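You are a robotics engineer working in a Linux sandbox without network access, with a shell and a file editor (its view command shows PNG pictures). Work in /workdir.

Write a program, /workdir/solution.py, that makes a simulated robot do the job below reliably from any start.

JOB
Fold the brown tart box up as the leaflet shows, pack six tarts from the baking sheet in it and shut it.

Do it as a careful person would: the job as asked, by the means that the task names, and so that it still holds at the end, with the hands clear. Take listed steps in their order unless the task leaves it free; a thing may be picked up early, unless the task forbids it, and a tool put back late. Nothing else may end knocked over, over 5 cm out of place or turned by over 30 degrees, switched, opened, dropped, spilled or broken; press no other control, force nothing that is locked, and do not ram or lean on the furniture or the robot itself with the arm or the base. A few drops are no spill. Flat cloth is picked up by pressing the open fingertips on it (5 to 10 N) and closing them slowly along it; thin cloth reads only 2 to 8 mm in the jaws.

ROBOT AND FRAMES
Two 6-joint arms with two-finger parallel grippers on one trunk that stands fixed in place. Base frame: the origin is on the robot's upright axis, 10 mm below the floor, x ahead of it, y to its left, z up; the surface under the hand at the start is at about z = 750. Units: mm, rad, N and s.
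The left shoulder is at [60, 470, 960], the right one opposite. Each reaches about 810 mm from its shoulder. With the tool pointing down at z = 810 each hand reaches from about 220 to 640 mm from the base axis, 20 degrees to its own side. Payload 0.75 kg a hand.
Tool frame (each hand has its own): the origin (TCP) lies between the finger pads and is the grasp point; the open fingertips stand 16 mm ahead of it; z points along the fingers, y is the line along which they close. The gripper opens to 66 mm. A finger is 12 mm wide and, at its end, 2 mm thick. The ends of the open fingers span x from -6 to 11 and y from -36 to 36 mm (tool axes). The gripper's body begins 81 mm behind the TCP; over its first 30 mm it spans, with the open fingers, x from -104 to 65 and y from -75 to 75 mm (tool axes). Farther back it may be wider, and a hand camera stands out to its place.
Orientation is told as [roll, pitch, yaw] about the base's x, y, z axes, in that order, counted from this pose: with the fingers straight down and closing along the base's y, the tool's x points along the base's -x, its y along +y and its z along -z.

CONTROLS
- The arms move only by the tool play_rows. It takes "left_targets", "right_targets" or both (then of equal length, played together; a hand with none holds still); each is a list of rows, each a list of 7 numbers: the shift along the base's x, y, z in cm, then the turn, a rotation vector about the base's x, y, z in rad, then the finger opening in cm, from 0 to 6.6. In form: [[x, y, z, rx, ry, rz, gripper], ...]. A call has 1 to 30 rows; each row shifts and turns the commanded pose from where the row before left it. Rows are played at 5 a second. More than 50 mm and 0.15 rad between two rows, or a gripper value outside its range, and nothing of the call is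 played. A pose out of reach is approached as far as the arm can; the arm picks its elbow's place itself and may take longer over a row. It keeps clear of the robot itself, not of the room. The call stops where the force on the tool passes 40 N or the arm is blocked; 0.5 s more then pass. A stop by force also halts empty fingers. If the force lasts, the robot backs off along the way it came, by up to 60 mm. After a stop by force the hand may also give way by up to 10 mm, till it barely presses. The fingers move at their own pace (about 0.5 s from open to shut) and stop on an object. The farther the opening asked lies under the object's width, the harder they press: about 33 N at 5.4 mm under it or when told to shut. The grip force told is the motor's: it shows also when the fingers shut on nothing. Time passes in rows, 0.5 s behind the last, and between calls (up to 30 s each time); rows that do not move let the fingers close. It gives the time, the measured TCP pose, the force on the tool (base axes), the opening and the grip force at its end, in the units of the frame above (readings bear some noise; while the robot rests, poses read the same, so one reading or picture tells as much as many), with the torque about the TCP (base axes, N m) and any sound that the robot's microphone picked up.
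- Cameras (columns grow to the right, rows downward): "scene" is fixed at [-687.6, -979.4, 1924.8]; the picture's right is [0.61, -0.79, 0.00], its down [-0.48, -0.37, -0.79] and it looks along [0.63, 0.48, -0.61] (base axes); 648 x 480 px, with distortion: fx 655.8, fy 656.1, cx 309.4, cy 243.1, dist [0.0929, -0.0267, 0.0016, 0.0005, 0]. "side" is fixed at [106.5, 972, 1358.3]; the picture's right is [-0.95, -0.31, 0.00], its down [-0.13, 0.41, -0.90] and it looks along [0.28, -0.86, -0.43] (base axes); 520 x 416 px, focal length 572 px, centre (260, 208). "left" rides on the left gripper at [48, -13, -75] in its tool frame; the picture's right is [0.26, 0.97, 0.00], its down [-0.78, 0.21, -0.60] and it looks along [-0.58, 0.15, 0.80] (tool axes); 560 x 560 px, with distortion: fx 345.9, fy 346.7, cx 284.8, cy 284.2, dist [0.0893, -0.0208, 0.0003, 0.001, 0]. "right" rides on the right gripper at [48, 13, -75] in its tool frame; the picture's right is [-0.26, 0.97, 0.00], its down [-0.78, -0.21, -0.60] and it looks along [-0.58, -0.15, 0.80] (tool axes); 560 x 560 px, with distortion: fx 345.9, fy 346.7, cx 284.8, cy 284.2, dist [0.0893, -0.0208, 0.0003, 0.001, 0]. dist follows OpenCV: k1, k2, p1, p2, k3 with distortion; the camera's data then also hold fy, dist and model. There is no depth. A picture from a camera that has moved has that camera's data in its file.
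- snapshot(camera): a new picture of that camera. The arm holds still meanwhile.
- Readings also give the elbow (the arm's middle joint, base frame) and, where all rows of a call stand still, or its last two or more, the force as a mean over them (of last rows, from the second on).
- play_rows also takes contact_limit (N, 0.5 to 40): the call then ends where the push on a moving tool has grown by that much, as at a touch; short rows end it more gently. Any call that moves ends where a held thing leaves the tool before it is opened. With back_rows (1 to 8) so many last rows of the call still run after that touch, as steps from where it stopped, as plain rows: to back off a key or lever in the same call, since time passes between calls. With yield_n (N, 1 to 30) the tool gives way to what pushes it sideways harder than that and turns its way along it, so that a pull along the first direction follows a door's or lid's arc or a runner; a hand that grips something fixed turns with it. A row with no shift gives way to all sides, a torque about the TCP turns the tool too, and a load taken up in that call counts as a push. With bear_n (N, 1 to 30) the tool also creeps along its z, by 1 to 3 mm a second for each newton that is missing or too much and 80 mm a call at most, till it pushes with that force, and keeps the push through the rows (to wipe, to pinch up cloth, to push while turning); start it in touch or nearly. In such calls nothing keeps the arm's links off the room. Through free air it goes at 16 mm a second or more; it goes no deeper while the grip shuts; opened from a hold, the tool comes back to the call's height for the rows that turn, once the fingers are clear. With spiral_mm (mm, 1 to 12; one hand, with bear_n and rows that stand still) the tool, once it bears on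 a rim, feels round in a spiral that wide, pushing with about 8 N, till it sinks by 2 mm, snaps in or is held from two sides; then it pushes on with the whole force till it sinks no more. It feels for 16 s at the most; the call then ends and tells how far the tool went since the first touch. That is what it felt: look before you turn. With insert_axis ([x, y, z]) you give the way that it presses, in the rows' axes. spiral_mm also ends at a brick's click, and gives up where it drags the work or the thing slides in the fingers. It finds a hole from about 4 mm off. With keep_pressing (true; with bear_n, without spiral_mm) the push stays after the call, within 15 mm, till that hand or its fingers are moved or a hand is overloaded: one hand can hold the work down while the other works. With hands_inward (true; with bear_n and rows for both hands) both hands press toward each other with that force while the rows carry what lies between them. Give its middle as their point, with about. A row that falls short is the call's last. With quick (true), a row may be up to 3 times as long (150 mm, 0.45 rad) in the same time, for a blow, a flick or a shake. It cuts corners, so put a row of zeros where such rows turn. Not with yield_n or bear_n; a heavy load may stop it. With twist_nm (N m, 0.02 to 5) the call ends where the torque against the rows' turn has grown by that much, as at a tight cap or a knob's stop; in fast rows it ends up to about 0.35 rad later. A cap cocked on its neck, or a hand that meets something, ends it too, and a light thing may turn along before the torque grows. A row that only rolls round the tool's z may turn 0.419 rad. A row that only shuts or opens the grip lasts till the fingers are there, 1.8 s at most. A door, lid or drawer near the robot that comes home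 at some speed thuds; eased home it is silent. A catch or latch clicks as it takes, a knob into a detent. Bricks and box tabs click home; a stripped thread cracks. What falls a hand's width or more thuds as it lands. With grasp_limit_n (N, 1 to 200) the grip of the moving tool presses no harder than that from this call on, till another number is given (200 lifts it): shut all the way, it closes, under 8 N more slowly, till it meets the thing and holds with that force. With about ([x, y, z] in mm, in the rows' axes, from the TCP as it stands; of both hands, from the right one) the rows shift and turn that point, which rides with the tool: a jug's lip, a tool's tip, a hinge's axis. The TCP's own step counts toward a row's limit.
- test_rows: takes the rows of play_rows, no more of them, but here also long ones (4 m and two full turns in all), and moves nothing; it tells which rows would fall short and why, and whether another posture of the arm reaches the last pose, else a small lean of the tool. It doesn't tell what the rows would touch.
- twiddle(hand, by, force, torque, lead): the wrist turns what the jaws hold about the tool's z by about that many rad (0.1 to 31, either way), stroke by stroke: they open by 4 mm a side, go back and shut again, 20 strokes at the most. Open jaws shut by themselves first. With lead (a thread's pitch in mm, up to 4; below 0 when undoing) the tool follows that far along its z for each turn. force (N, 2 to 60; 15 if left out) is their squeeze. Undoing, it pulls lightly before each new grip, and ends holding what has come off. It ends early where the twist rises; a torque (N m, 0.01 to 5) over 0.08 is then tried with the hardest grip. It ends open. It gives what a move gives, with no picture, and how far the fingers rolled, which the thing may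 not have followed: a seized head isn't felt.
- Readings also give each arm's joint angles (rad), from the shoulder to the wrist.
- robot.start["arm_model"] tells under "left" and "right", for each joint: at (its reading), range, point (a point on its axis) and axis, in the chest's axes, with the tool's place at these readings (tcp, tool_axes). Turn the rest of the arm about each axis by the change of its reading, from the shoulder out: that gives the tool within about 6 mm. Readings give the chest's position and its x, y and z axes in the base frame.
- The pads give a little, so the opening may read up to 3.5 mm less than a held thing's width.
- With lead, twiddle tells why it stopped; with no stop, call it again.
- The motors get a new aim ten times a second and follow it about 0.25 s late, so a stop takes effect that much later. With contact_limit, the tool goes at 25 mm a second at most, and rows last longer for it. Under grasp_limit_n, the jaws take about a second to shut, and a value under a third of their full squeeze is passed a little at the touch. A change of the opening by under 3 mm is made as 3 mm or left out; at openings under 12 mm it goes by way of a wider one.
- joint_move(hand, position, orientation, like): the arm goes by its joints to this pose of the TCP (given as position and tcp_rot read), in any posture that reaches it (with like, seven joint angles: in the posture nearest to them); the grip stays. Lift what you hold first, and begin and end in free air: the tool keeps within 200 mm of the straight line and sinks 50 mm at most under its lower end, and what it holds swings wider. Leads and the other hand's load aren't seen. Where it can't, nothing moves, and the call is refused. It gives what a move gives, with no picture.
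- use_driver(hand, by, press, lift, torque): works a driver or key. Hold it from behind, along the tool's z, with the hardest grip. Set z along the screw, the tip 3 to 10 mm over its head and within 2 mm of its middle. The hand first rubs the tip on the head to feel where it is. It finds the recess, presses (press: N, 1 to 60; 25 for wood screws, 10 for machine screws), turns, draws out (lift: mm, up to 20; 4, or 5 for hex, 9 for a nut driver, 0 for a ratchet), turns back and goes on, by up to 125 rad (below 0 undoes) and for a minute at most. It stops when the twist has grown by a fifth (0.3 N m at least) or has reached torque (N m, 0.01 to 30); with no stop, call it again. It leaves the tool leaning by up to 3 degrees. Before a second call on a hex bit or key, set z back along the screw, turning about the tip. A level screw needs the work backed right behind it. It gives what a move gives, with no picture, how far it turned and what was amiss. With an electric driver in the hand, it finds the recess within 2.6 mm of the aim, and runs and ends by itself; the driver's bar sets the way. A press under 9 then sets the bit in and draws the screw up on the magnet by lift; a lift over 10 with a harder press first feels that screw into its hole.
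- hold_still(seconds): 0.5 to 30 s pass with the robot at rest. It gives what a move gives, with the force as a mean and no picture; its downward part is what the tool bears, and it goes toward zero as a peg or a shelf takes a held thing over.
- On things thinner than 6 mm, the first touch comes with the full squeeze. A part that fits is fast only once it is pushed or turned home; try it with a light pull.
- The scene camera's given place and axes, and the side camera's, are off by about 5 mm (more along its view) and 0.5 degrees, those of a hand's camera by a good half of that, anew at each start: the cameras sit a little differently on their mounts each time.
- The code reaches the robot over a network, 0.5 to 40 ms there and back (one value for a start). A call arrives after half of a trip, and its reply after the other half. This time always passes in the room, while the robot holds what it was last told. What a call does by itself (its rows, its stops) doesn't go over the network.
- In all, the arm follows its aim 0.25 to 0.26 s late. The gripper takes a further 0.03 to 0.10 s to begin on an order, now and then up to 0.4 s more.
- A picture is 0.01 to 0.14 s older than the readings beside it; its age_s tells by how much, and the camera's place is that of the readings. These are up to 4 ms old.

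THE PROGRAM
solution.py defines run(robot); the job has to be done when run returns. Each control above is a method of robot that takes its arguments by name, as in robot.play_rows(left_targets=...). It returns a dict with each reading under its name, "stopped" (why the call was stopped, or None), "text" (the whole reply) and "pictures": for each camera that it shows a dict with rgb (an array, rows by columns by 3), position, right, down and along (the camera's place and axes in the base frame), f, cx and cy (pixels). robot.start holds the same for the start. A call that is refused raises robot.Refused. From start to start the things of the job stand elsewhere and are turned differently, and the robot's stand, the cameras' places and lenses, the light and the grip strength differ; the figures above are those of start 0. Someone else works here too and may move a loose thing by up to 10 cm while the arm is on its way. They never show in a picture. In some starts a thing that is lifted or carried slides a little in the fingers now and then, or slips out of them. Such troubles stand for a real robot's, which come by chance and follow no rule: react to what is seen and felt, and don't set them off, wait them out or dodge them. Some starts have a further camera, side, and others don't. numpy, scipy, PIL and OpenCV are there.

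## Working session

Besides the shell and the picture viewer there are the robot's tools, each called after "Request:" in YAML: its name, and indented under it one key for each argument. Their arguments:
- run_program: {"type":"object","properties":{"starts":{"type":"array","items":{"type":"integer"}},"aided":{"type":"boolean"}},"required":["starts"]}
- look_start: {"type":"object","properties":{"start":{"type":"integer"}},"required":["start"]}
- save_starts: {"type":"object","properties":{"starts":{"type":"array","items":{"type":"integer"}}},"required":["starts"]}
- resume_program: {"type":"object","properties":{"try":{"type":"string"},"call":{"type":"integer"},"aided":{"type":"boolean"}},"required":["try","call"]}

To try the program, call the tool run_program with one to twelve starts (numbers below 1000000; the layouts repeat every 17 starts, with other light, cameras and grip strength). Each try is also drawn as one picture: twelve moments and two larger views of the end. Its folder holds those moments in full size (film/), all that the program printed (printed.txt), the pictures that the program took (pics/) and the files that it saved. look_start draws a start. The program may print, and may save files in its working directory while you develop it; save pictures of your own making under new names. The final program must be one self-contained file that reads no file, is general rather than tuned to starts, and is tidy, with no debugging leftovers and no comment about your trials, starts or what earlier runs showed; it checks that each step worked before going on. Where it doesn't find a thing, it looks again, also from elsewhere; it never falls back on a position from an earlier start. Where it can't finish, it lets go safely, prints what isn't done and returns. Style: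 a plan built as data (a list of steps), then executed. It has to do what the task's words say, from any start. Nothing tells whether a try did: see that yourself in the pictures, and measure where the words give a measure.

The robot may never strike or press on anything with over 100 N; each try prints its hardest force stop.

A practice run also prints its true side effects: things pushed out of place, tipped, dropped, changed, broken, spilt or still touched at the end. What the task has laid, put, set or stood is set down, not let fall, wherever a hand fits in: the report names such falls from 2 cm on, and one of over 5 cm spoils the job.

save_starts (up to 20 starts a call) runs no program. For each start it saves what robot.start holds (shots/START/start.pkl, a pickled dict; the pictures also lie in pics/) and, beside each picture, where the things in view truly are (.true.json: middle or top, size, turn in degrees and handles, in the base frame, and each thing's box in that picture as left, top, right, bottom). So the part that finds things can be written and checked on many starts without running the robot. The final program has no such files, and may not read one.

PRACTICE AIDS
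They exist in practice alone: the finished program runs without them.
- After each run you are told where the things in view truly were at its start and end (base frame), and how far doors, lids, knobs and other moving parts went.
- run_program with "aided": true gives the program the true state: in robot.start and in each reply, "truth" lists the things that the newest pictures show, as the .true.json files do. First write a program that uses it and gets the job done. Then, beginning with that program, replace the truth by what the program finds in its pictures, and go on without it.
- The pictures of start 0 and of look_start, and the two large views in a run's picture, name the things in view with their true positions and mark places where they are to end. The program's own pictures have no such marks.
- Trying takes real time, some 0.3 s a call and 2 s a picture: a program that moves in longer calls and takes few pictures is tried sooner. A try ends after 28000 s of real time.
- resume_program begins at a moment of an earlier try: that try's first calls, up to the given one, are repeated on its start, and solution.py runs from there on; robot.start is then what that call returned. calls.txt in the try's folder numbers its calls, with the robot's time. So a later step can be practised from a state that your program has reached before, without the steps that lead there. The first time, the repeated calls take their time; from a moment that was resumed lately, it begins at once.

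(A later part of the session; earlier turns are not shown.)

```bash
cd /workdir && cat src/c_see.py src/d_room.py src/e_bench.py
```

```text
# ---------------------------------------------------------------- seeing

def finger(gap, side, length=72, step=12):
    """Corners of one finger, a wedge, in tool axes from the point between the fingertips."""
    return np.array([(x * (6 + 0.33 * s), side * (gap / 2 + y), -s) for s in np.arange(0, length + 1, step)
                     for x in (-1, 1) for y in (0.1 * s, 2.5 + 0.38 * s)])


def rim_samples(step=4.0):
    """Points along the faces' outlines: the face's number, the point, the outline's direction there."""
    samples = []
    for number, panel in enumerate(PANELS.values()):
        for a, b in zip(np.array(panel.outline), np.roll(panel.outline, -1, 0)):
            samples += [(number, *(a + unit(b - a) * d), 0, *unit(b - a), 0)
                        for d in np.arange(2.5, np.linalg.norm(b - a) - 2, step)]
    samples = np.array(samples)
    samples[(samples[:, 2] > 186) & (abs(abs(samples[:, 1]) - TAB_MIDDLE) < TAB_WIDTH / 2), 2] += CARD
    return samples[:, 0].astype(int), samples[:, 1:4], samples[:, 4:]


def hangs_on(name, other):
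    return name == other or bool(PANELS[name].parent) and hangs_on(PANELS[name].parent, other)


TAB_MIDDLE, TAB_WIDTH = 58.7, 33.5
RIM_FACE, RIM_POINT, RIM_DIRECTION = rim_samples()
CREASES = list(PANELS)[1:]
MOVED_BY = np.array([[hangs_on(name, crease) for crease in CREASES] for name in PANELS])


@dataclass
class Edges:
    """Outline points in view: their face, whether the picture has an edge there, how many pixels out it lies, and
    how that changes with a shift and a turn of the box and with each crease."""
    face: np.ndarray
    found: np.ndarray
    offset: np.ndarray
    slope: np.ndarray
    trust: np.ndarray
    points: np.ndarray = None  # DEV

    def weights(self, scale):
        return self.found * self.trust / (1 + (self.offset / scale) ** 2) ** 2

    def agreeing(self, tolerance=1.5):
        return self.found & (np.abs(self.offset) < tolerance)


class View:
    """A picture of a hand camera."""

    def __init__(self, picture, arm):
        self.lens, self.arm = picture, arm
        R = camera_axes(picture) @ arm.mount[1].T
        self.q = arm.joints(picture["position"] - R @ arm.mount[0], R, arm.q)
        self.rgb = cv2.GaussianBlur(np.asarray(picture["rgb"], np.float32), (0, 0), 0.8)
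        self.warmth, self.brightness = self.rgb @ np.float32([1, -0.7, -0.3]), self.rgb.mean(2)
        self.hidden = np.zeros(self.warmth.shape, np.float32)
        self.eye, self.axes = arm.mount
        for side in (-1, 1):
            hull = cv2.convexHull(self.project(finger(arm.gap, side) + TCP_TO_TIPS * Z).astype(np.int32))
            cv2.fillConvexPoly(self.hidden, hull, 1)
            cv2.polylines(self.hidden, [hull], True, 1, 40)
        self.eye, self.axes = arm.camera(self.q)

    def project(self, points):
        seen = (points - self.eye) @ self.axes
        x, y = np.clip(np.moveaxis(seen[..., :2], -1, 0) / np.maximum(seen[..., 2], 1), -3, 3)
        k1, k2, p1, p2, _ = self.lens["dist"]
        r2 = np.minimum(x * x + y * y, 2)
        radial = 1 + k1 * r2 + k2 * r2 ** 2
        return np.stack([self.lens["cx"] + self.lens["f"] * (x * radial + 2 * p1 * x * y + p2 * (r2 + 2 * x * x)),
                         self.lens["cy"] + self.lens["fy"] * (y * radial + p1 * (r2 + 2 * y * y) + 2 * p2 * x * y)], -1)

    def sample(self, points, *images):
        """Whether a grid of points is in view, and what the images hold there."""
        pixels = self.project(points).astype(np.float32)
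        hidden, *values = [cv2.remap(image, pixels, None, cv2.INTER_LINEAR, borderValue=1)
                           for image in (self.hidden, *images)]
        share = np.clip((ROBOT_DECK - points[..., 2]) / (self.eye[2] - points[..., 2]), 0, 1)
        past_deck = points[..., 0] + share * np.minimum(self.eye[0] - points[..., 0], 0) > ROBOT_FRONT - 10
        return ((hidden == 0) & past_deck, *values)

    def edges(self, box, reach):
        """Look for the box's outline up to `reach` pixels from where it should be."""
        frames = box.frames()
        R, t = (np.array(part)[RIM_FACE] for part in zip(*frames.values()))
        points, along = (R @ RIM_POINT[..., None])[..., 0] + t, (R @ RIM_DIRECTION[..., None])[..., 0]
        across = unit(np.cross(along, points - self.eye))
        across *= np.sign((across * np.cross(along, R[:, :, 2])).sum(1))[:, None]
        points += CARD * R[:, :, 2] * ((across * R[:, :, 2]).sum(1) > 0)[:, None]
        behind = np.minimum(*(box.card_behind(self.eye, points + out * across) for out in (2.5, 6)))
        use = (behind > 6) & self.sample(points[None])[0][0]
        use[0] = True
        face, points, across, free = RIM_FACE[use], points[use], across[use], np.isinf(behind[use])
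        pixel = 1 / np.maximum(np.linalg.norm(self.project(points + across) - self.project(points), axis=1), 0.1)
        steps = np.arange(-reach - 2, reach + 2.1, 0.5)
        seen, warmth, brightness = self.sample(points[:, None] + (pixel[:, None] * steps)[..., None] * across[:, None],
                                               self.warmth, self.brightness)
        strength = np.where(free[:, None], (warmth[:, :-6] - warmth[:, 6:]) / 10,
                            np.abs(np.log((brightness[:, 1:-5] + 20) / (brightness[:, 5:-1] + 20))) / 0.06)
        steps, strength = steps[4:-4], strength * (seen[:, :-6] & seen[:, 6:])
        peaks = strength[:, 1:-1] * (strength[:, 1:-1] >= np.maximum(1, np.maximum(strength[:, :-2], strength[:, 2:])))
        best = (peaks * (1 - 0.4 * (steps / reach) ** 2)).argmax(1)
        before, peak, after = np.take_along_axis(strength, best[:, None] + [0, 1, 2], 1).T
        offset = steps[best] + 0.25 * np.clip((after - before) / np.maximum(2 * peak - before - after, 1e-6), -1, 1)
        trust = np.where(free, 1, 0.4) * np.clip(brightness.max(1) / 60, 0, 1) ** 2
        pivots, hinges = box.hinges(frames)
        folding = np.radians((np.cross(hinges, points[:, None] - pivots) * across[:, None]).sum(2)) * MOVED_BY[face]
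        slope = np.c_[across, np.radians(np.cross(points - box.origin, across)), folding] / pixel[:, None]
        return Edges(face, peaks.any(1), offset, slope, trust, points)  # DEV
        return Edges(face, peaks.any(1), offset, slope, trust)

    def align(self, box, widest):
        """Move the camera till the box fits the picture."""
        for reach in narrowing(widest):
            edges = self.edges(box, reach)
            step = robust_step([edges], np.arange(6), vec(20, 20, 20, 3, 3, 3), np.zeros(6), reach)
            back = spin(-np.radians(step[3:]))
            self.eye, self.axes = box.origin + back @ (self.eye - box.origin - step[:3]), back @ self.axes
        return edges


def narrowing(widest):
    return [reach for reach in (40, 30, 20, 12, 7, 4, 3, 3) if reach <= widest]


def robust_step(all_edges, columns, spreads, so_far, reach):
    """The change that lays the outline on the edges found, paying little heed to strays."""
    step = np.zeros(len(columns))
    for scale in np.maximum(reach * vec(2, 1, 0.6, 0.4, 0.3), 1):
        stiffness, pull = np.diag(spreads ** -2.0), -so_far / spreads ** 2
        for edges in all_edges:
            slope = edges.slope[:, columns]
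            weighted = slope.T * replace(edges, offset=edges.offset - slope @ step).weights(scale) / scale ** 2
            stiffness, pull = stiffness + weighted @ slope, pull + weighted @ edges.offset
        step = np.linalg.solve(stiffness, pull)
    return step


def fit_box(box, views, spreads, widest, drift=30):
    """Refine the box's place and its folds; `spreads` tells by how many degrees each crease may be off."""
    columns = [0, 1, 5] + [6 + CREASES.index(name) for name in spreads]
    change, fitted = np.zeros(len(columns)), box
    for reach in narrowing(widest):
        change += robust_step([view.edges(fitted, reach) for view in views], columns,
                              vec(drift, drift, drift / 3, *spreads.values()), change, reach)
        folds = {name: box.angles[name] + by for name, by in zip(spreads, change[3:])}
        fitted = Box(box.origin + vec(*change[:2], 0), box.yaw + change[2], {**box.angles, **folds})
    return fitted


def agreement(box, views, crease=None, tolerance=2.0):
    """How much of the outline, or of the part beyond a crease, the pictures bear out, and how much is in view."""
    good = total = 0
    for view in views:
        edges = view.edges(box, tolerance + 1)
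        trust = edges.trust * (MOVED_BY[edges.face, CREASES.index(crease)] if crease else 1)
        good, total = good + trust @ edges.agreeing(tolerance), total + trust.sum()
    return good, total


def merit(box, views, crease=None):
    good, total = agreement(box, views, crease)
    return good - 0.4 * total


def measure_box(box, views, outcome):
    """Fit the box to the pictures; its folds may have got any part of the way to those of the outcome."""
    def refitted(trial, widest):
        return fit_box(trial, views, dict.fromkeys([*trial.bent(), *outcome], 5), widest)

    def best(trials):
        return max(trials, key=lambda trial: merit(trial, views))

    start, end = [box.angles[name] for name in outcome], list(outcome.values())
    count = int(np.abs(np.subtract(end, start)).max(initial=0) / 15 + 1.5)
    box = best(refitted(box.folded(dict(zip(outcome, angles))), 30) for angles in np.linspace(start, end, count))
    for name in CREASES:
        if merit(box, views, name) < -3:
            other = best(box.folded({name: angle}) for angle in range(-45 if name in EARS else 0, 116, 3))
            box = refitted(other, 7) if merit(other, views, name) > 3 else box
    box = refitted(box, 4)
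    return box.folded(box.locked())


def table_grid(level, cell):
    x, y = np.meshgrid(np.arange(-100, 950, cell), np.arange(-950, 700, cell), indexing="ij")
    return np.stack([x, y, np.full(x.shape, level)], -1)


def likely_places(box, view, cell=6, count=5):
    """Places of the box, anywhere on the table, at which its shape matches the warm part of the picture."""
    grid = table_grid(box.origin[2], cell)
    seen, warmth = view.sample(grid, cv2.GaussianBlur(view.warmth, (0, 0), 2))
    seen = seen.astype(np.float32)
    around = cv2.GaussianBlur(warmth * seen, (0, 0), 3) / (cv2.GaussianBlur(seen, (0, 0), 3) + 1e-3)
    contrast, places = np.tanh((warmth - around) / 5) * seen, []
    for yaw in range(-180, 180, 5):
        shape = np.zeros((141, 141), np.float32)
        for corners in replace(box, yaw=yaw).corners().values():
            shadow = view.eye + (corners - view.eye) * ((box.origin[2] - view.eye[2]) / (corners - view.eye)[:, 2:])
            cv2.fillConvexPoly(shape, np.round((shadow - box.origin)[:, 1::-1] / cell + 70).astype(np.int32), 1)
        match = cv2.filter2D(contrast, -1, shape - cv2.GaussianBlur(shape, (0, 0), 3), borderType=cv2.BORDER_CONSTANT)
        places.append((match.max(), Box(grid[np.unravel_index(match.argmax(), match.shape)], yaw, box.angles)))
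    peaks = [place for k, place in enumerate(places) if place[0] >= max(places[k - 1][0], places[k - 71][0])]
    return [place for _, place in sorted(peaks, key=lambda place: -place[0])[:count]]


@dataclass
class Sighting:
    """A camera's place and axes in the frame of the flat blank, and the weight of that finding."""
    view: View
    eye: np.ndarray
    axes: np.ndarray
    weight: np.ndarray

    def misfit(self, errors, origin, yaw):
        eye, axes = self.view.arm.camera(self.view.q, errors)
        R = axes @ self.axes.T
        return self.weight @ np.r_[eye - R @ self.eye - origin, np.degrees(rotation_vector(R @ turn(Z, -yaw)))]


def looseness(slope):
    """The covariance of the box's shift and turn that these outline points leave, if each is a pixel off."""
    return np.linalg.inv(slope[:, :6].T @ slope[:, :6] + 1e-4 * np.eye(6))


def sight_blank(view, box, reach=40):
    """The sighting that the picture gives, or None if the blank's outline does not fit well."""
    view.eye, view.axes = view.arm.camera(view.q)
    edges = view.align(box, reach)
    good = edges.agreeing(1)
    if good.sum() < max(55, 0.55 * len(good)):
        return None
    covariance = looseness(edges.slope[good]) + np.diag([0.5] * 3 + [0.06] * 3) ** 2
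    return Sighting(view, box.local(view.eye), turn(Z, -box.yaw) @ view.axes,
                    np.linalg.inv(np.linalg.cholesky(covariance)))


def calibrate(arms, box, sightings):
    """Fit both arms' errors and the blank's place to the sightings; give the blank and each sighting's misfit."""
    spreads = np.r_[np.tile([0.015, 0.01, 0.01, 0.05, 0.03, 0.05] + [3] * 6 + [0.005] * 3, 2), 50, 50, 50, 20]

    def unpack(scaled):
        values = scaled * spreads
        return dict(zip(HANDS, (values[:15], values[15:30]))), box.origin + values[30:33], box.yaw + values[33]

    def misfits(scaled):
        errors, origin, yaw = unpack(scaled)
        return np.array([each.misfit(errors[each.view.arm.name], origin, yaw) for each in sightings])

    guess = np.r_[np.concatenate([arms[name].errors for name in HANDS]), 0, 0, 0, 0] / spreads
    best = least_squares(lambda scaled: np.r_[misfits(scaled).ravel(), scaled], guess, loss="soft_l1", f_scale=2,
                         ftol=1e-4, max_nfev=40).x
    errors, origin, yaw = unpack(best)
    for name in HANDS:
        arms[name].errors[:] = errors[name]
    return Box(origin, yaw), np.linalg.norm(misfits(best), axis=1)


# ---------------------------------------------------------------- the room

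CELL = 5.0
LEAFLET_HEIGHT, SHEET_HEIGHT = 290.0, 30.0


def signed_distance(region):
    outside, inside = (cv2.distanceTransform(part.astype(np.uint8), cv2.DIST_L2, 5) for part in (~region, region))
    return CELL * np.clip(outside - inside, -1000, 1000)


def opened(mask, size):
    return cv2.morphologyEx(mask.astype(np.uint8), cv2.MORPH_OPEN, cv2.getStructuringElement(cv2.MORPH_ELLIPSE, (size, size)))


class Room:
    """The table's level, and maps of the distance from the leaflet, the baking sheet and the table's edge."""

    def __init__(self, level):
        self.level, self.grid = level, table_grid(level, CELL)
        self.from_leaflet = 480 - self.grid[..., 0]
        self.from_sheet = np.full(self.grid.shape[:2], -100.0)
        self.from_edge = self.from_sheet.copy()

    def at(self, distances, points):
        cells = np.clip(np.round((points - self.grid[0, 0])[:, :2] / CELL), 0, np.array(distances.shape) - 1)
        return distances[tuple(cells.astype(int).T)]

    def clearance(self, points, over_sheet=SHEET_HEIGHT):
        height = points[:, 2] - self.level
        return min(np.maximum(self.at(self.from_leaflet, points) + 0.25 * height, height - LEAFLET_HEIGHT).min(),
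                   np.maximum(self.at(self.from_sheet, points), height - over_sheet).min())

    def covered(self, outlines):
        mask = np.zeros(self.grid.shape[:2], np.uint8)
        for corners in outlines:
            cv2.fillConvexPoly(mask, np.round((corners - self.grid[0, 0])[:, 1::-1] / CELL).astype(np.int32), 1)
        return mask > 0

    def bare(self, views, from_blank):
        """Where one of a camera's pictures shows the colour that the table has round the blank."""
        tints = []
        for view in views:
            red, green, _ = cv2.split(cv2.GaussianBlur(view.rgb, (0, 0), 1))
            seen, tint = view.sample(self.grid, (green - red) / (green + red + 40))
            tints.append(np.where(seen & (unit(view.eye - self.grid)[..., 2] > 0.4), tint, np.nan))
        tints = np.array(tints)
        card, table = np.nanmedian(tints[:, from_blank < -10]), np.nanmedian(tints[:, abs(from_blank - 20) < 10])
        return ((tints - card) / (table - card) > 0.72).any(0)

    def chart(self, views, box):
        """Map the table, and what stands on it: the baking sheet is the small thing nearest to the box's front."""
        from_blank = signed_distance(self.covered(box.corners().values()))
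        bare = np.any([self.bare([view for view in views if view.arm.name == name], from_blank) for name in HANDS], 0)
        _, parts = cv2.connectedComponents(opened(bare | (from_blank < 12), 5))
        free = parts == np.median(parts[from_blank < 0])
        table = self.covered([self.grid[free][cv2.convexHull(np.argwhere(free).astype(np.int32), returnPoints=False)[:, 0]]])
        count, things = cv2.connectedComponents(opened(table & ~free, 9))
        things = [(signed_distance(things == number) < 16) & table & ~free for number in range(1, count)]
        front = box.origin + 300 * heading(box.yaw + 90)
        small = [thing for thing in things if 20000 < thing.sum() * CELL ** 2 < 65000]
        if not small:
            raise Failed("the baking sheet is not to be seen")
        sheet = min(small, key=lambda thing: np.linalg.norm(self.grid[thing].mean(0) - front))
        self.from_sheet, self.from_edge = signed_distance(sheet), -signed_distance(table)
        self.from_leaflet = signed_distance(np.any([thing for thing in things if thing.sum() * CELL ** 2 > 20000], 0) & ~sheet)


# ---------------------------------------------------------------- moving among things

def block(*spans):
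    return np.array(list(itertools.product(*(np.linspace(a, b, int((b - a) / 40) + 2) for a, b in spans))))


HAND_BODY = np.r_[block((-30, 30), (-75, 75), (-151, -97)), block((-106, -40), (-22, 22), (-151, -104)),
                  block((40, 65), (-25, 25), (-111, -84)), block((-30, 30), (-32, 32), (-246, -190))]


def hand_points(pose):
    return pose.p + np.r_[HAND_BODY, finger(pose.gap, 1, step=36), finger(pose.gap, -1, step=36)] @ pose.R.T


def aimed(place, target, yaw):
    """An open hand at the place whose camera has the target in clear view."""
    way = unit(target - 50 * heading(yaw) - place)
    return Pose(place, tool(yaw, np.degrees(np.arccos(-way[2])), np.degrees(np.arctan2(way[1], way[0]))), 66)


class Bench(Mover):
    """The robot at its table: it knows the room and the box, and finds ways clear of them."""

    def __init__(self, robot):
        super().__init__(robot)
        self.left, self.right = self.arms["left"], self.arms["right"]
        self.room, self.box, self.first_views = Room(745.0), None, {}
        for arm in self.arms.values():
            picture = self.robot.snapshot(camera=arm.name)["pictures"][arm.name]
            arm.find_mount(picture)
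            self.first_views[arm.name] = View(picture, arm)
            self.anchor(arm)

    def other(self, arm):
        return self.left if arm is self.right else self.right

    def clearance(self, arm, q, gap, over_sheet=SHEET_HEIGHT):
        """How far the hand is from the things on the table and from the robot's own deck."""
        _, _, tcp, R = arm.links(q)
        as_read = hand_points(Pose(tcp + TCP_TO_TIPS * R[:, 2], R, gap))
        return min(self.room.clearance(hand_points(replace(arm.tips(q), gap=gap)), over_sheet),
                   np.maximum(as_read[:, 0] - ROBOT_FRONT, as_read[:, 2] - ROBOT_DECK).min(),
                   np.maximum(np.hypot(*(as_read - arm.shoulder).T[:2]) - 105, as_read[:, 2] - 1030).min())

    def free_air(self, arm, q):
        points = hand_points(arm.tips(q))
        gaps = [self.clearance(arm, q, arm.gap), points[:, 2].min() - self.room.level - 10,
                cdist(points, hand_points(self.other(arm).tips())).min() - 20]
        if self.box:
            card = self.box.cloud()
            gaps.append(np.maximum(cdist(points[:, :2], card[:, :2]) - 20, points[:, 2:] - card[:, 2]).min())
        return min(gaps)

    def travel(self, arm, pose, near=USUAL_POSTURE):
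        """Go to the pose by the joints, with the arm raised on the way as far as is needed."""
        if not arm.anchored:
            self.anchor(arm)
        start, goal = arm.planned, arm.solve(pose, near)
        wanted = min(25, self.free_air(arm, start), self.free_air(arm, goal)) - 3
        routes = []
        for lift in (0, 0.1, 0.2, 0.35, 0.5):
            raised = [np.clip(q - lift * vec(0, 1, 0.3, 0, 0, 0), *JOINT_RANGE.T) for q in (start, goal)] if lift else []
            route = [start, *raised, goal]
            room = min(self.free_air(arm, q) for a, b in zip(route, route[1:])
                       for q in np.linspace(a, b, int(np.abs(b - a) @ [12, 12, 10, 4, 4, 2]) + 2))
            routes.append((room, -lift, route))
            if room >= wanted:
                break
        self.swing(arm, max(routes)[2], pose)

    def park(self, arm):
        pose = Pose(vec(300, -400 * arm.side, self.room.level + 260), tool(20 * arm.side), 66)
        if np.linalg.norm(arm.goal.p - pose.p) > 40:
            self.travel(arm, pose)

    def back_off(self):
        """Let go, and lift both hands clear of whatever they are at."""
        for _, arm in itertools.product(range(4), (self.right, self.left)):
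            here = arm.tips()
            if here.p[2] < self.room.level + 170:
                eased = here.up(4, gap=min(arm.gap + 8, 66))
                clear = eased.back(45).up(15)
                with contextlib.suppress(Stopped, Unreachable):
                    self.glide(arm, eased, clear, clear.up(max(self.room.level + 190 - clear.p[2], 0)), speed=10, grasp_limit_n=200)

    def picture(self, arm):
        self.take(self.robot.hold_still(seconds=0.5))
        return View(self.robot.snapshot(camera=arm.name)["pictures"][arm.name], arm)

    def views_from(self, arm, poses):
        for pose in poses:
            try:
                self.travel(arm, pose)
                yield self.picture(arm)
            except Stopped:
                self.back_off()

    def foreseen(self, arm, pose):
        """The edges of the box that the camera would have in view from the pose."""
        view = copy.copy(self.first_views[arm.name])
        view.eye, view.axes = arm.camera(arm.solve(pose, USUAL_POSTURE))
        return view.edges(self.box, 1)

    def comfortable(self, arm, pose):
        try:
            q = arm.solve(pose, USUAL_POSTURE)
        except Unreachable:
            return False
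        return arm.ease(q) > 10 and self.free_air(arm, q) > 20

    # ------------------------------------------------------------ the first look round

    def overviews(self, arm):
        places = {"right": ((230, -250, 0), (330, -520, 80), (240, -480, 0), (370, -90, -90), (260, -60, 10)),
                  "left": ((330, 420, -70), (250, 300, 0), (270, 100, 0), (400, 120, 50))}
        return [Pose(vec(x, y, self.room.level + 290), tool(yaw), 66) for x, y, yaw in places[arm.name]]

    def calibration_poses(self, arm, count):
        """Poses as unlike each other as can be, from which much of the blank's outline is seen."""
        options = []
        for x, y, height, yaw in itertools.product((250, 340, 430), range(-550, 351, 100), (130, 250), range(-135, 136, 45)):
            place = vec(x, y, self.room.level + height)
            along = np.clip(0.6 * self.box.local(place)[1], -200, 90)
            pose = aimed(place, self.box.origin + along * heading(self.box.yaw + 90), yaw)
            if pose.R[2, 2] < -cos(48) and self.comfortable(arm, pose):
                q = arm.solve(pose, USUAL_POSTURE)
                if abs(q[3]) < 1.6 and abs(q[5]) < 2.2 and looseness(self.foreseen(arm, pose).slope).trace() < 2.5:
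                    options.append((q * [3, 1.5, 1.5, 1.5, 1.5, 1], pose))
        chosen = options[:1]
        while len(chosen) < min(count, len(options)):
            chosen.append(max(options, key=lambda option: min(np.linalg.norm(option[0] - q) for q, _ in chosen)))
        return [pose for _, pose in sorted(chosen, key=lambda option: option[0][5])]

    def find_blank(self, views):
        """The best of the places at which the pictures may show the flat blank."""
        places = [(merit(place, [view]), place) for view in views
                  for place in likely_places(Box(vec(350, -200, self.room.level), 0), view) if sight_blank(view, place)]
        if not places:
            raise Failed("the flat box is not to be seen")
        return max(places, key=lambda place: place[0])[1]

    def survey(self):
        """Find the blank, calibrate both arms on its outline, and map the table."""
        views, sightings, self.box = [], [], None
        for arm in (self.right, self.left):
            self.park(self.other(arm))
            first = list(self.views_from(arm, self.overviews(arm)))
            self.box = self.box or self.find_blank(first)
            for view in itertools.chain(first, self.views_from(arm, self.calibration_poses(arm, 9))):
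                views.append(view)
                if sighting := sight_blank(view, self.box):
                    sightings.append(sighting)
                    self.box, _ = calibrate(self.arms, self.box, sightings)
        for reach in (12, 4):
            sightings = [sighting for view in views if (sighting := sight_blank(view, self.box, reach))]
            self.box, misfits = calibrate(self.arms, self.box, sightings)
        dbg('survey', self.box.origin, round(self.box.yaw, 1), [sum(s.view.arm is a for s in sightings) for a in (self.right, self.left)], np.sort(misfits)[-4:])  # DEV
        if min(sum(each.view.arm is arm for each in sightings) for arm in self.arms.values()) < 6 or misfits.max() > 15:
            raise Failed("the pictures of the flat box do not agree")
        for view in views:
            view.eye, view.axes = view.arm.camera(view.q)
        room = Room(self.box.origin[2])
        room.chart(views, self.box)
        self.room = room
```

```bash
cd /workdir && cat src/g_work.py src/h_tarts.py src/i_plan.py src/z_dev.py; cat dev/r2.py dev/mk.sh dev/det.sh dev/sum.py dev/ed.py
```

```text
# ---------------------------------------------------------------- working on the box

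ROOMY, TIGHT = 25.0, -4.0


class Folder(Bench):
    """Keeps track of the box, puts it where the hands can work on it, and does the moves."""

    doubted, empty = False, True

    def vantage_points(self, arm, creases):
        """The two poses from which the camera tells most about the box's place and about these creases."""
        columns = [0, 1, 5] + [6 + CREASES.index(name) for name in creases]
        corners = self.box.corners()
        target = np.mean([corners[name].mean(0) for name in ("floor", *creases)], 0)
        options = []
        for x, y, yaw in itertools.product((-130, 0, 130), (-150, 0, 150), (-45, 0, 45, 90, 135)):
            pose = aimed(vec(target[0] + x, target[1] + y, self.room.level + 230), target, yaw)
            if self.comfortable(arm, pose):
                edges = self.foreseen(arm, pose)
                slope = edges.slope[:, columns] * edges.trust[:, None]
                options.append((slope.T @ slope + 0.2 * np.eye(len(columns)), pose))
        pairs = sorted(itertools.combinations(options, 2), key=lambda pair: np.linalg.inv(pair[0][0] + pair[1][0]).diagonal()
                       @ np.r_[10, 10, 50, np.ones(len(creases))])
        return [pose for _, pose in pairs[0]] if pairs else self.overviews(arm)

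    def look(self, outcome):
        """Measure where the box is and how it is folded; search the table for it if it is not where it was."""
        self.park(self.left)
        for _ in range(3):
            views = list(self.views_from(self.right, self.vantage_points(self.right, outcome)))
            box = measure_box(self.box, views, outcome)
            good, total = agreement(box, views)
            self.report(box, views, outcome)  # DEV
            if good > max(0.42 * total, 40):
                self.box = box
                return
            views += self.views_from(self.right, self.overviews(self.right)[:3])
            places = [measure_box(place, views, outcome) for view in views for place in likely_places(self.box, view, count=2)
                      if np.linalg.norm(place.origin - self.box.origin) < 250 and abs(place.yaw - self.box.yaw) < 70]
            found = max(places, key=lambda place: merit(place, views), default=self.box)
            self.box = replace(found, angles=self.box.angles) if merit(found, views) > 0 else self.box
        raise Failed("the box is not to be seen")

    def glance(self, arm, folds):
        """Whether the hand's camera still shows the box where it is thought to be; take up a small shift."""
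        view, expected = self.picture(arm), self.box.folded(folds)
        box = fit_box(expected, [view], dict.fromkeys(expected.bent(), 3), 12, 2)
        good, total = agreement(box, [view], tolerance=2.5)
        dbg('  glance', self.box.local(box.origin)[:2], round(box.yaw - self.box.yaw, 1), f'{good:.0f}/{total:.0f}', self.off(box))  # DEV
        if good > max(0.5 * total, 30):
            self.box = replace(box, angles=self.box.angles)
        return good > 0.3 * total - 3

    def footing(self, box, outline):
        """How far the box may shift before it meets another thing or hangs over the table's edge."""
        R = turn(Z, box.yaw)
        points, bearing = box.origin + outline @ R.T, box.origin + BEARING_POINTS @ R.T
        return min(self.room.clearance(points) - 5, self.room.at(self.room.from_edge, bearing).min(),
                   box.origin[0] - ROBOT_FRONT - 70)

    def margin(self, moves, box, hopeless=-1000):
        """By how many mm the moves stay within the arms' easy reach and clear of the room, with the box there."""
        least, postures = ROOMY, {}
        for move in moves:
            arm = self.arms[move.hand]
            for pose in map(box.place, move.poses[:-1][::3] + move.poses[-1:]):
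                before = postures[arm] if move.speed else USUAL_POSTURE
                try:
                    postures[arm] = q = arm.solve(pose, before)
                except Unreachable:
                    return -1000
                least = min(least, arm.ease(q), self.clearance(arm, q, pose.gap))
                if move.speed and (q[4] * before[4] < 0 or np.abs(q - before).max() > 2.5):
                    return -1000
                if pose.force[2] < -10:
                    tips = pose.p + np.outer((-0.5, 0.5), pose.gap * pose.R[:, 1])
                    least = min(least, self.room.at(self.room.from_edge, tips).min() - 3,
                                (np.hypot(*(pose.p - arm.shoulder)[:2]) - 265) / 2)
                if least <= hopeless:
                    return least
        return least

    def ways_to(self, place):
        """The ways in which the box can be brought to the place: by a side that stands, or by sliding it."""
        angles, shift = self.box.angles, Box(self.box.local(place.origin), place.yaw - self.box.yaw)
        return ([straighten(angles, name, shift) for name in SIDES if angles[name] > 65]
                + [drag(*spot, shift) for spot in ((0, -60), (60, 0), (-60, 0)) if not shift.yaw and self.empty])

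    def better_place(self, moves, outline, present):
        """The moves that bring the box to the best place for these moves, if that is better than where it is."""
        best, best_place, best_way = present + 3, self.box, None
        passable = min(self.footing(self.box, outline), 0) - 1
        xs, ys, yaws = range(240, 501, 20), range(-420, 61, 30), range(-30, 31, 10)
        for _ in range(2):
            yaws = [self.box.yaw, *yaws] if max(self.box.angles[name] for name in SIDES) > 65 else [self.box.yaw]
            places = [Box(vec(x, y, self.room.level), yaw) for x, y, yaw in itertools.product(xs, ys, yaws)]
            for cost, place in sorted(((self.bother(place), place) for place in places), key=lambda pair: pair[0]):
                score = self.footing(place, outline) - cost
                if score > best and (score := min(score, self.margin(moves, place, best + cost) - cost)) > best:
                    between = [Box(self.box.origin + t * (place.origin - self.box.origin),
                                   self.box.yaw + t * (place.yaw - self.box.yaw)) for t in np.arange(0.1, 1, 0.2)]
                    room, way = max(((self.margin(way, self.box), way) for way in self.ways_to(place)), key=lambda pair: pair[0])
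                    if room > TIGHT and min(self.footing(box, outline) for box in between) > passable:
                        best, best_place, best_way = score, place, way
            xs, ys, yaws = vec(*best_place.origin[:2], best_place.yaw)[:, None] + np.outer((8, 12, 4), (-1, 0, 1))
        dbg('  place', round(present), '->', round(best), best_place.origin[:2], round(best_place.yaw), bool(best_way)); self.aimed_at = best_place  # DEV
        return best_place, best_way

    def bother(self, place):
        return 0.1 * abs(place.yaw) + 0.01 * np.linalg.norm(place.origin - self.box.origin)

    def prepare(self, recipe, creases=()):
        """Bring the box where the recipe's moves can be done, and give these moves."""
        for left in (3, 2, 1, 0):
            moves, outline = recipe(self.box.angles), Box(np.zeros(3), 0, self.box.angles).cloud()
            room = self.margin(moves, self.box)
            present = min(room, self.footing(self.box, outline))
            if present >= 8 or not left:
                break
            place, way = self.better_place(moves, outline, present - self.bother(self.box))
            if not way:
                break
            self.perform(way)
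            self.box = replace(place, angles=self.box.angles)
            self.look({name: self.box.angles[name] for name in creases})
        if room < TIGHT:
            raise Failed("there is no room for the hands")
        return moves

    def perform(self, moves):
        """Do the moves; back off if the box is not where it was seen, or if a hand is stopped or held up."""
        try:
            for number, move in enumerate(moves):
                arm, poses = self.arms[move.hand], [self.box.place(pose) for pose in move.poses]
                if move.when and not move.when((arm.tips().p - arm.goal.p) @ turn(Z, self.box.yaw)):
                    continue
                if not move.speed:
                    if number == 0:
                        self.park(self.other(arm))
                    self.travel(arm, *poses)
                elif poses:
                    self.glide(arm, *poses, speed=move.speed, grasp_limit_n=move.squeeze)
                self.show(arm, number, move)  # DEV
                if move.speed and np.linalg.norm(arm.tips().p - arm.goal.p) > 22:
                    raise Stopped("the hand is held up")
                if move.dwell:
                    self.take(self.robot.hold_still(seconds=move.dwell))
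                if move.glance is not None and not self.glance(arm, move.glance) and not move.glance and not self.doubted:
                    self.doubted = True
                    raise Stopped("the box has moved")
            self.doubted = False
        except (Stopped, Unreachable) as why:
            dbg('  !! back off:', repr(why))  # DEV
            self.back_off()

    def fold(self, recipe, outcome, wanted, enough, tries):
        """Repeat the recipe till the outcome's creases together are folded as far as is wanted, or at last far enough."""
        def folded():
            return sum(self.box.angles[name] for name in outcome)

        for attempt in range(tries + 3):
            if folded() >= (wanted if attempt < tries else enough):
                return
            self.perform(self.prepare(recipe, outcome))
            self.look(outcome)
        if folded() < enough:
            raise Failed("the fold does not hold")


# ---------------------------------------------------------------- the tarts

TART_RADIUS, TART_TOP, TART_GRIP, BOX_HEIGHT, CARRYING_HEIGHT = 27.0, 25.0, 3.0, 55.0, 64.0
SLOTS = np.array([(x, y, TART_TOP - 2) for y in (-34, 26) for x in (59, -59, 0)])


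def likeness_to_tart(view, grid, cell):
    """How much more orange than its surroundings, on most sides, a tart's disc is at each point of the grid."""
    red, _, blue = cv2.split(view.rgb)
    seen, orange = view.sample(grid, (red - blue) / (red + blue + 60))
    seen = cv2.distanceTransform(seen.astype(np.uint8), cv2.DIST_L2, 5) * cell > 30
    orange = cv2.GaussianBlur(orange, (0, 0), 1.2 / cell)

    def ring(radius, direction):
        return cv2.warpAffine(orange, np.c_[np.eye(2), -radius / cell * heading(direction)[:2]], orange.shape[::-1])

    sides = np.sort([np.maximum(ring(18.5, direction), ring(21.5, direction)) - np.minimum(ring(27, direction), ring(31, direction))
                     for direction in np.arange(0, 360, 22.5)], 0)
    return np.where(seen & (unit(view.eye - grid)[..., 2] > 0.6), sides[1:8].mean(0), np.nan)


def tarts_in(views, centre, span, cell=2.0):
    """The middles of the tarts' tops that the pictures show round the centre, the clearest first."""
    steps = np.arange(-span, span + 1, cell)
    grid = centre + np.stack(np.meshgrid(steps, steps, 0, indexing="ij"), -1)[:, :, 0]
    maps = np.array([likeness_to_tart(view, grid, cell) for view in views])
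    likeness, tarts = np.nansum(maps, 0) / np.maximum(np.isfinite(maps).sum(0), 1), []
    SCORES.clear()  # DEV
    while likeness.max() > 0.06:
        peak = grid[np.unravel_index(likeness.argmax(), likeness.shape)]
        near = np.linalg.norm(grid - peak, axis=-1) < 40
        tarts.append(np.average(grid[near], 0, np.maximum(likeness[near] - 0.7 * likeness.max(), 0)))
        SCORES.append(likeness.max())  # DEV
        likeness[near] = 0
    return tarts
SCORES = []  # DEV


def tart_grip(top, yaw, tilt, gap):
    R = tool(yaw, tilt, yaw)
    return Pose(top + (11 - abs(tilt) / 15) * R[:, 2], R, gap)


def within_walls(points):
    """How far points in the box's frame lie inside its walls."""
    return np.minimum(105 - np.abs(points[..., 0]), 75 - np.abs(points[..., 1] + 1.5))


def packing_and_shutting(angles, tilt):
    """The moves that decide where the box has to stand, if the hand may lean so far to reach its back row."""
    grips = [tart_grip(slot, -60 if slot[0] >= 0 else -85, tilt if slot[1] < 0 else tilt - 16, 60) for slot in SLOTS]
    return [Move("left", [pose]) for grip in grips for pose in (grip, grip.up(CARRYING_HEIGHT))] + shut_lid(angles)


class Packer(Folder):
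    """Finds the tarts and sets them in the box with the left hand."""

    def bring_near(self):
        """Put the box as near to the left hand as there is room for."""
        for tilt in (22, 28, 34, 40):
            with contextlib.suppress(Failed):
                return self.prepare(lambda angles: packing_and_shutting(angles, tilt))
        raise Failed("the left hand cannot reach into the box")

    def view_of(self, target, side):
        """A picture of the spot from a little to one side, or None if the left hand cannot get there."""
        way = target - self.left.shoulder
        yaw = np.degrees(np.arctan2(way[1], way[0])) + 15 * side
        poses = [aimed(target + 190 * Z - short * heading(yaw) + 40 * side * heading(yaw - 90), target, yaw)
                 for short in range(50, 300, 30)]
        return next(self.views_from(self.left, [pose for pose in poses if self.comfortable(self.left, pose)][:2]), None)

    def find_tarts(self):
        """Look at the sheet and into the box, and from more places till all six tarts are seen."""
        sheet = self.room.grid[self.room.from_sheet < 0].mean(0)
        between = (sheet + self.box.origin) / 2
        views, tarts = [], []
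        self.park(self.right)
        for targets, side in (((sheet, self.box.origin), 0), ((self.box.origin, between, sheet), 1),
                              ([sheet + 130 * heading(way) for way in (90, 0, 180)] + [self.box.origin], -1)):
            views += filter(None, [self.view_of(target, side) for target in targets])
            tarts = [tart for tart in tarts_in(views, between + TART_TOP * Z, 420)
                     if min(self.room.at(chart, tart[None]) for chart in (self.room.from_edge, self.room.from_leaflet)) > 15]
            self.report_tarts(tarts)  # DEV
            if len(tarts) >= len(SLOTS):
                break
        return np.reshape(tarts[:len(SLOTS)], (-1, 3))

    def fit_of(self, grip, others):
        """How much room, up to 5 mm, the left hand has in this grip on a tart."""
        try:
            postures = [self.left.solve(pose, USUAL_POSTURE) for pose in (grip, grip.up(CARRYING_HEIGHT))]
        except Unreachable:
            return -1000
        points = grip.p + np.r_[HAND_BODY, finger(grip.gap, 1, step=4), finger(grip.gap, -1, step=4)] @ grip.R.T
        local = self.box.local(points)
        walls = within_walls(local) if within_walls(self.box.local(grip.p)) > 0 else -10 - within_walls(local)
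        beside = cdist(points[:, :2], others[:, :2]).min(1, initial=1000) - TART_RADIUS
< truncated lines 271-277 >
...or tilt in range(-6, 43, 3):
            fits, yaws = zip(*[max((self.fit_of(tart_grip(top, yaw, tilt, gap), others) - abs(yaw + 50) / 100, yaw)
                                   for yaw in range(-140, 41, 10)) for top, gap in ((tart, 66), (slot, 61))])
            options.append((min(fits) - abs(tilt) / 10, *yaws, tilt))
        fit, *angles = max(options)
        dbg('  grips', tart[:2].round(), round(fit), angles)  # DEV
        if fit < -8:
            raise Unreachable
        return angles

    def lower(self, pose, move):
        """Bring the hand down to the pose, making up for what it is off on the way."""
        move(pose.up(26), 7)
        move(pose.moved(np.clip(self.left.goal.p - self.left.tips().p, -6, 6)), 4)

    def carry(self, pose, speed):
        """Move the tart in the jaws; a stop ends that only if the tart is gone or the stop comes again."""
        for _ in range(3):
            with contextlib.suppress(Stopped):
                self.left.goal = replace(self.left.goal, gap=0)
                self.glide(self.left, replace(pose, gap=0), speed=speed, holding=True, grasp_limit_n=TART_GRIP)
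                if self.left.gap > TART_RADIUS:
                    return
            if self.left.gap < TART_RADIUS:
                break
        raise Stopped("the tart cannot be carried on")

    def transfer(self, tart, slot, others):
        """Take a tart, after a look from close by, and set it down at the slot."""
        arm, (first_yaw, last_yaw, tilt) = self.left, self.grips(tart, slot, others)
        self.travel(arm, tart_grip(tart, first_yaw, tilt, 66).back(75))
        seen = [each for each in tarts_in([self.picture(arm)], tart, 70, 1) if np.linalg.norm(each - tart) < 20]
        if not seen:
            raise Stopped("the tart is not where it was")
        tart = seen[0]
        self.lower(tart_grip(tart, first_yaw, tilt, 66), lambda pose, speed: self.glide(arm, pose, speed=speed))
        held = (tart - arm.tips().p) @ arm.goal.R * (1, 0, 1)
        self.carry(arm.goal, 40)
        self.take(self.robot.hold_still(seconds=1))
        dbg('  held', tart[:2].round(), held.round(), 'gap', arm.gap, arm.grip, f'{SCORES[-1]:.2f}')  # DEV
        self.empty, way = False, []
        for top, yaw in zip(np.linspace(tart, slot, 40), np.linspace(first_yaw, last_yaw, 40)):
            R = tool(yaw, tilt, yaw)
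            way.append(Pose(top - R @ held, R, 0))
        outside = [pose for pose in way if within_walls(self.box.local(pose.p)) < -50][-1:]
        for pose in (way[0].up(32), *[pose.up(height) for pose in outside for height in (32, CARRYING_HEIGHT)]):
            self.carry(pose, 12)
        if not outside:
            self.carry(way[0].up(CARRYING_HEIGHT), 12)
        self.carry(way[-1].up(CARRYING_HEIGHT), 12)
        self.lower(way[-1], self.carry)
        dbg('  set', self.box.local(arm.tips().p + arm.tips().R @ held).round(), 'gap', arm.gap, arm.grip)  # DEV
        free = replace(arm.goal, gap=min(arm.gap + 10, 66))
        self.glide(arm, free, free, speed=40)
        self.glide(arm, free.up(20), free.up(CARRYING_HEIGHT), speed=6)

    def pack(self):
        """Set tarts in the slots, the farthest first, till a look shows all six in the box."""
        self.bring_near()
        tried = np.empty((0, 3))
        for _ in range(16):
            tarts = self.find_tarts()
            if not self.glance(self.left, {}):
                self.look({})
                self.bring_near()
                continue
            slots = self.box.origin + SLOTS @ turn(Z, self.box.yaw).T
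            inside, attempts = within_walls(self.box.local(tarts)) > 15, (cdist(tarts, tried) < 15).sum(1)
            astray = (cdist(tarts, slots).min(1) > 14) & (attempts < 2)
            waiting = sorted(np.flatnonzero(astray | ~inside),
                             key=lambda k: (attempts[k], ~inside[k], -np.linalg.norm(tarts[k] - self.left.shoulder)))
            if not waiting and len(tarts) == len(SLOTS):
                return
            for k in waiting[:1]:
                others = np.delete(tarts, k, 0)
                space = cdist(slots, others).min(1, initial=2 * TART_RADIUS - 3)
                tried = np.r_[tried, tarts[k:k + 1]]
                try:
                    if space.max() > 2 * TART_RADIUS - 12:
                        self.transfer(tarts[k], slots[space.argmax()], others)
                except (Stopped, Unreachable) as why:
                    dbg('  !! tart:', repr(why))  # DEV
                    self.back_off()
        raise Failed("not all six tarts are seen in the box")


# ---------------------------------------------------------------- the plan

@dataclass
class Step:
    name: str
    action: callable
    details: tuple = ()


def folding(name, outcome, recipe, *details, wanted, enough, tries):
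    """A step that repeats a recipe till the creases, together, stay folded by so many degrees."""
    return Step(name, Folder.fold, (lambda angles: recipe(angles, *details), outcome, wanted, enough, tries))


def hood(top, inner):
    return {"wall top": top, "inner wall": inner}


PLAN = [
    Step("find the flat box", Bench.survey),
    *[folding(f"fold the {side} up", {side: 85}, fold_face, side, 174, 57, wanted=83, enough=78, tries=9) for side in SIDES],
    *[folding(f"fold the {ear} in", {ear: 85}, fold_ear, ear, wanted=74, enough=66, tries=2) for ear in EARS],
    folding("break the wall top's crease", hood(20, 0), break_crease, "wall top", 80, 12, wanted=17, enough=12, tries=5),
    folding("break the inner wall's crease", hood(16, 20), break_crease, "inner wall", 70, 3, wanted=33, enough=26, tries=2),
    folding("bend the inner wall up", hood(48, 22), curl, 72, 80, 134, 20, wanted=58, enough=52, tries=2),
    folding("bend the inner wall over", hood(83, 22), curl, 85, 128, 178, 46, wanted=95, enough=88, tries=2),
    folding("fold the front wall up", {"front wall": 45}, raise_front, wanted=32, enough=28, tries=3),
    *[folding(f"set the {side} upright", {side: 88}, straighten, side, wanted=89, enough=70, tries=1) for side in SIDES[::-1]],
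    folding("roll the inner wall over the ears", {"front wall": 90, **hood(84, 96)}, roll_over, wanted=252, enough=252, tries=3),
    *[folding(f"fold the {wing} up", {wing: 96}, fold_face, wing, 168, 48, wanted=88, enough=82, tries=8) for wing in WINGS],
    folding("fold the flap up", {"flap": 55}, fold_face, "flap", 100, 26, wanted=48, enough=42, tries=7),
    *[folding(f"press the {ear} in", {ear: 95}, iron_ear, ear, wanted=88, enough=82, tries=2) for ear in EARS[2:]],
    folding("fold the back wall up", {"back wall": 38}, raise_back, wanted=28, enough=22, tries=2),
    Step("pack six tarts", Packer.pack),
    folding("shut the lid", {"back wall": 90, "lid": 90, "flap": 88}, shut_lid, wanted=250, enough=250, tries=3),
]


# ---------------------------------------------------------------- DEV ONLY
import os, pickle, time, traceback, builtins
np.set_printoptions(precision=1, suppress=True, linewidth=200)
def short(n):
    if not n.startswith('brown'): return n
    return n[15:].replace('left','far').replace('right','near').replace('lid ','') or 'floor'
def abbr(k): return {'front wall':'c1','wall top':'c2','inner wall':'c3','back wall':'c4'}.get(k) or (''.join(w[0] for w in k.split()).upper() if ' ' in k else k)
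class Logger:
    def __init__(s,robot):
        s._r=robot; s.start=robot.start; s.Refused=robot.Refused; s._f=open('log.pkl','wb'); s.n=0; s.truth={}; s.old={}; s._put('start',{},robot.start)
    def _put(s,name,kw,o):
        for t in o.get('truth',[]): s.truth[short(t['name'])]=t
        s.tarts=[t for t in o.get('truth',[]) if t['name']=='tart']
        for l in o['text'].split('\n') if name not in ('start','snapshot') else []:
            if l and not l.startswith(('left_','right_','clock','chest','right joints','left joints','stops so')): dbg(f'#{s.n} TEXT',l[:130])
        e={k:v for k,v in o.items() if k not in('pictures','text')}
        e['pictures']={c:{**p,'rgb':cv2.imencode('.jpg',p['rgb'],[1,97,cv2.IMWRITE_JPEG_SAMPLING_FACTOR,cv2.IMWRITE_JPEG_SAMPLING_FACTOR_444])[1]} for c,p in o.get('pictures',{}).items()}
        pickle.dump((name,kw,e),s._f); s._f.flush()
    def __getattr__(s,name):
        def f(**kw):
            s.n+=1
            o=getattr(s._r,name)(**kw); s._put(name,kw,o); return o
        return f
    def state(s):
        if 'floor' not in s.truth: return ''
        b=s.truth['floor']; now={k:round(t['now']) for k,t in s.truth.items() if 'now' in t}; now['box']=(*map(int,b['centre'][:2]),round((b['yaw'])%360-180))+((b['tilt'],) if b['tilt'] else ()); old=s.old; s.old=now
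        return ' '.join(f"{abbr(k)}={v}".replace(' ','') for k,v in now.items() if old.get(k,0)!=v)
_dbg=open('dbg.txt','w')
def dbg(*a): _dbg.write(' '.join(map(str,a))+'\n'); _dbg.flush()
def true_box(T,z):
    b=T['floor']; box=Box(vec(*b['centre'][:2],z),b['yaw']%360-180)
    for k in PANELS: box.angles[k]=T.get(k,{}).get('now',0.0)
    return box
_det=open('det.txt','w')
_dbg0=dbg
def det(*a): _det.write(' '.join(map(str,a))+'\n'); _det.flush()
def dbg(*a): _dbg0(*a); det(*a)
def _off(s,box):
    if 'floor' not in s.robot.truth: return ''
    B=true_box(s.robot.truth,box.origin[2]); return f"off {B.local(box.origin)[:2].round()} {box.yaw-B.yaw:.0f}"
def _report(s,box,views,creases):
    T=s.robot.truth; tr=lambda k:T.get(k,{}).get('now',0.0); s.robot.state()
    dbg(f'#{s.robot.n} look',box.origin[:2].round(),round(box.yaw),'%.0f/%.0f'%agreement(box,views),s.off(box),*[f"{abbr(k)}={box.angles[k]:.0f}"+(f"({tr(k):.0f})" if T else '') for k in CREASES if k in creases or T and abs(box.angles[k]-tr(k))>6])
def _show(s,a,n,move):
    t=a.tips(); R=turn(Z,s.box.yaw)
    if move.poses: det(f"   #{s.robot.n} {a.name[0]}{n}",s.box.local(t.p).round(),'e',((t.p-a.goal.p)@R).round(),'F',(a.force@R).round(),f'g {a.gap:.0f}/{a.goal.gap:.0f} {a.grip:.0f}',s.robot.state())
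Folder.off,Folder.report,Folder.show=_off,_report,_show
def save_state(m,k):
    pickle.dump(dict(n=m.robot.n,k=k,box=(m.box.origin,m.box.yaw,m.box.angles),room={a:np.float16(b) if a[:4]=='from' else b for a,b in vars(m.room).items() if a!='grid'},
      arms={h:(a.errors,a.lag,a.lag_covariance) for h,a in m.arms.items()},truth=m.robot.truth),open(f'state{k}.pkl','wb'))
def load_state(m,S):
    m.box=Box(*S['box']); m.room=Room(S['room']['level']); vars(m.room).update({a:np.float32(b) if a[:4]=='from' else b for a,b in S['room'].items()})
    for h,a in m.arms.items(): a.errors[:],a.lag,a.lag_covariance=S['arms'][h]
def dev_run(robot,last=99):
    import glob
    first=0; L=Logger(robot); S=None
    if robot.start['clock']>1:
        key=np.r_[robot.start['left_position'],robot.start['right_position'],robot.start['clock']]
        d,f=min((np.abs(np.load(f)-key)@[1,1,1,1,1,1,.01],f) for f in glob.glob('/workdir/runs/*/key*.npy'))
        S=pickle.load(open(f.replace('key','state').replace('npy','pkl'),'rb')); first=S['k']; L.n=S['n']; L.truth={**S['truth'],**L.truth}; dbg('resumed',f[14:],round(d,1)); pickle.dump(S,open('first.pkl','wb')); pickle.dump(S,open('state1.pkl','wb'))
    m=WORKER(L); t0=time.time(); c0=time.process_time()
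    if S: load_state(m,S)
    for k,step in list(enumerate(PLAN))[first:last+1]:
        dbg(f'-- {k} {step.name} #{L.n} t={m.reply["clock"]:.0f}')
        try: step.action(m,*step.details)
        except Failed as e: dbg('FAILED',e); break
        save_state(m,k+1); np.save(f'key{k+1}.npy',np.r_[m.reply['left_position'],m.reply['right_position'],m.reply['clock']])
    dbg(f'end #{L.n} t={m.reply["clock"]:.0f} real {time.time()-t0:.0f} cpu {time.process_time()-c0:.0f}')
def _rt(s,tarts):
    o=''
    if s.robot.tarts:
        B=true_box(s.robot.truth,s.robot.truth['floor']['foot_top_z'][0])
        o=' '.join('(%.0f,%.0f,%.0f%s)'%(*B.local(np.array(t['centre'])),f",T{t['tilt']}" if t['tilt'] else '') for t in s.robot.tarts if within_walls(B.local(np.array(t['centre'])))>0 or t['tilt'])
    dbg(f'#{s.robot.n} tarts',len(tarts),'in',*[s.box.local(t)[:2].round() for t in tarts if within_walls(s.box.local(t))>0],'|',*[f'{x*100:.0f}' for x in SCORES],'| true',o)
Packer.report_tarts=_rt
WORKER=Packer
def run(robot): dev_run(robot)
cd /workdir; cat src/[a-z]_*.py $(for f in "$@"; do echo dev/$f; done) > solution.py
# det.sh run from_call to_call
awk -v a=$2 -v b=$3 '{ if (match($0,/#[0-9]+/)) n=substr($0,RSTART+1,RLENGTH-1)+0; if (n>=a && n<=b) print }' /workdir/runs/$1/det.txt | tr -s ' ' | sed 's/\.0,/,/g; s/\.0\]/]/g; s/\. / /g; s/\.\]/]/g; s/\[ /[/g; s/-0 /0 /g; s/-0\]/0]/g' | cut -c1-150
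"""sum.py [NNN] [from [to]]: one line per step"""
import sys,glob,re,os
n=sys.argv[1] if len(sys.argv)>1 and sys.argv[1]!='-' else sorted(os.listdir('/workdir/runs'))[-1][:3]
lo=int(sys.argv[2]) if len(sys.argv)>2 else 0; hi=int(sys.argv[3]) if len(sys.argv)>3 else 99
for d in sorted(glob.glob(f'/workdir/runs/{n}*')):
    print('==',d[14:]); out=[]; k=-1
    for l in open(d+'/dbg.txt'):
        l=re.sub(r' +',' ',l.strip())
        if m:=re.match(r'-- (\d+) .* #(\d+) t=(\d+)',l):
            k=int(m[1])
            if lo<=k<=hi: out.append(f'\n{k}#{m[2]}:')
            continue
        if not lo<=k<=hi and not l.startswith(('end','FAILED')): continue
        if m:=re.match(r'#(\d+) look \[(.*?)\] (-?\d+) (\d+)/(\d+) ?(?:off \[ ?(\S+) (\S+) ?\] (\S+))?(.*)',l):
            s=m[9].strip(); s=re.sub(r'(\w+)=(-?\d+)\((-?\d+)\)',lambda x:f'{x[1]}={x[3]}' if abs(int(x[2])-int(x[3]))<4 else x[0],s)
            if m[6] and (max(abs(float(m[6])),abs(float(m[7])))>5.5 or abs(float(m[8]))>1.5): s+=f' OFF({m[6]},{m[7]},{m[8]})'
            if int(m[4])<.65*int(m[5]): s+=f' {m[4]}/{m[5]}'
            out.append(s+';')
        elif l.startswith('glance'):
            m=re.search(r'(\d+)/(\d+)',l)
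            if int(m[1])<.3*int(m[2])-3: out.append('gl'+m[0])
        elif m:=re.match(r'place (\S+) -> (\S+) \[ ?(\S+) (\S+) ?\] (\S+) (\w+)',l): out.append(f'mv({m[1]}>{m[2]} {float(m[3]):.0f},{float(m[4]):.0f},{m[5]})' if m[6]=='True' else f'stay({m[1]})')
        elif 'TEXT' in l:
            m=re.search(r'(\d+(?:\.\d)?) N',l); c=l.split()[0]
            if 'left the tool' in l: continue
            out.append(f'{c}!{m[1]}N' if m and 'stop' in l else f'{c} '+l.split('TEXT')[1].strip()[:40])
        elif l.startswith('!!'): out.append('BACK' if 'force' in l else 'BACK'+l[20:45])
        else: out.append(l)
    print(' '.join(out).strip())
"""ed(file, old, new): exact replacement that must match once; cut(file, start, end, new)"""
import glob
def _p(f): return glob.glob(f'/workdir/src/{f}_*.py')[0] if len(f)==1 else '/workdir/'+f
def ed(f,old,new,n=1):
    s=open(_p(f)).read(); assert s.count(old)==n or (n==0 and old in s),(f,s.count(old),old[:70]); open(_p(f),'w').write(s.replace(old,new))
def cut(f,a,b,new):
    s=open(_p(f)).read(); assert s.count(a)==1,(f,s.count(a),a); i=s.index(a); j=s.index(b,i+len(a)) if b else len(s); open(_p(f),'w').write(s[:i]+new+s[j:])
```

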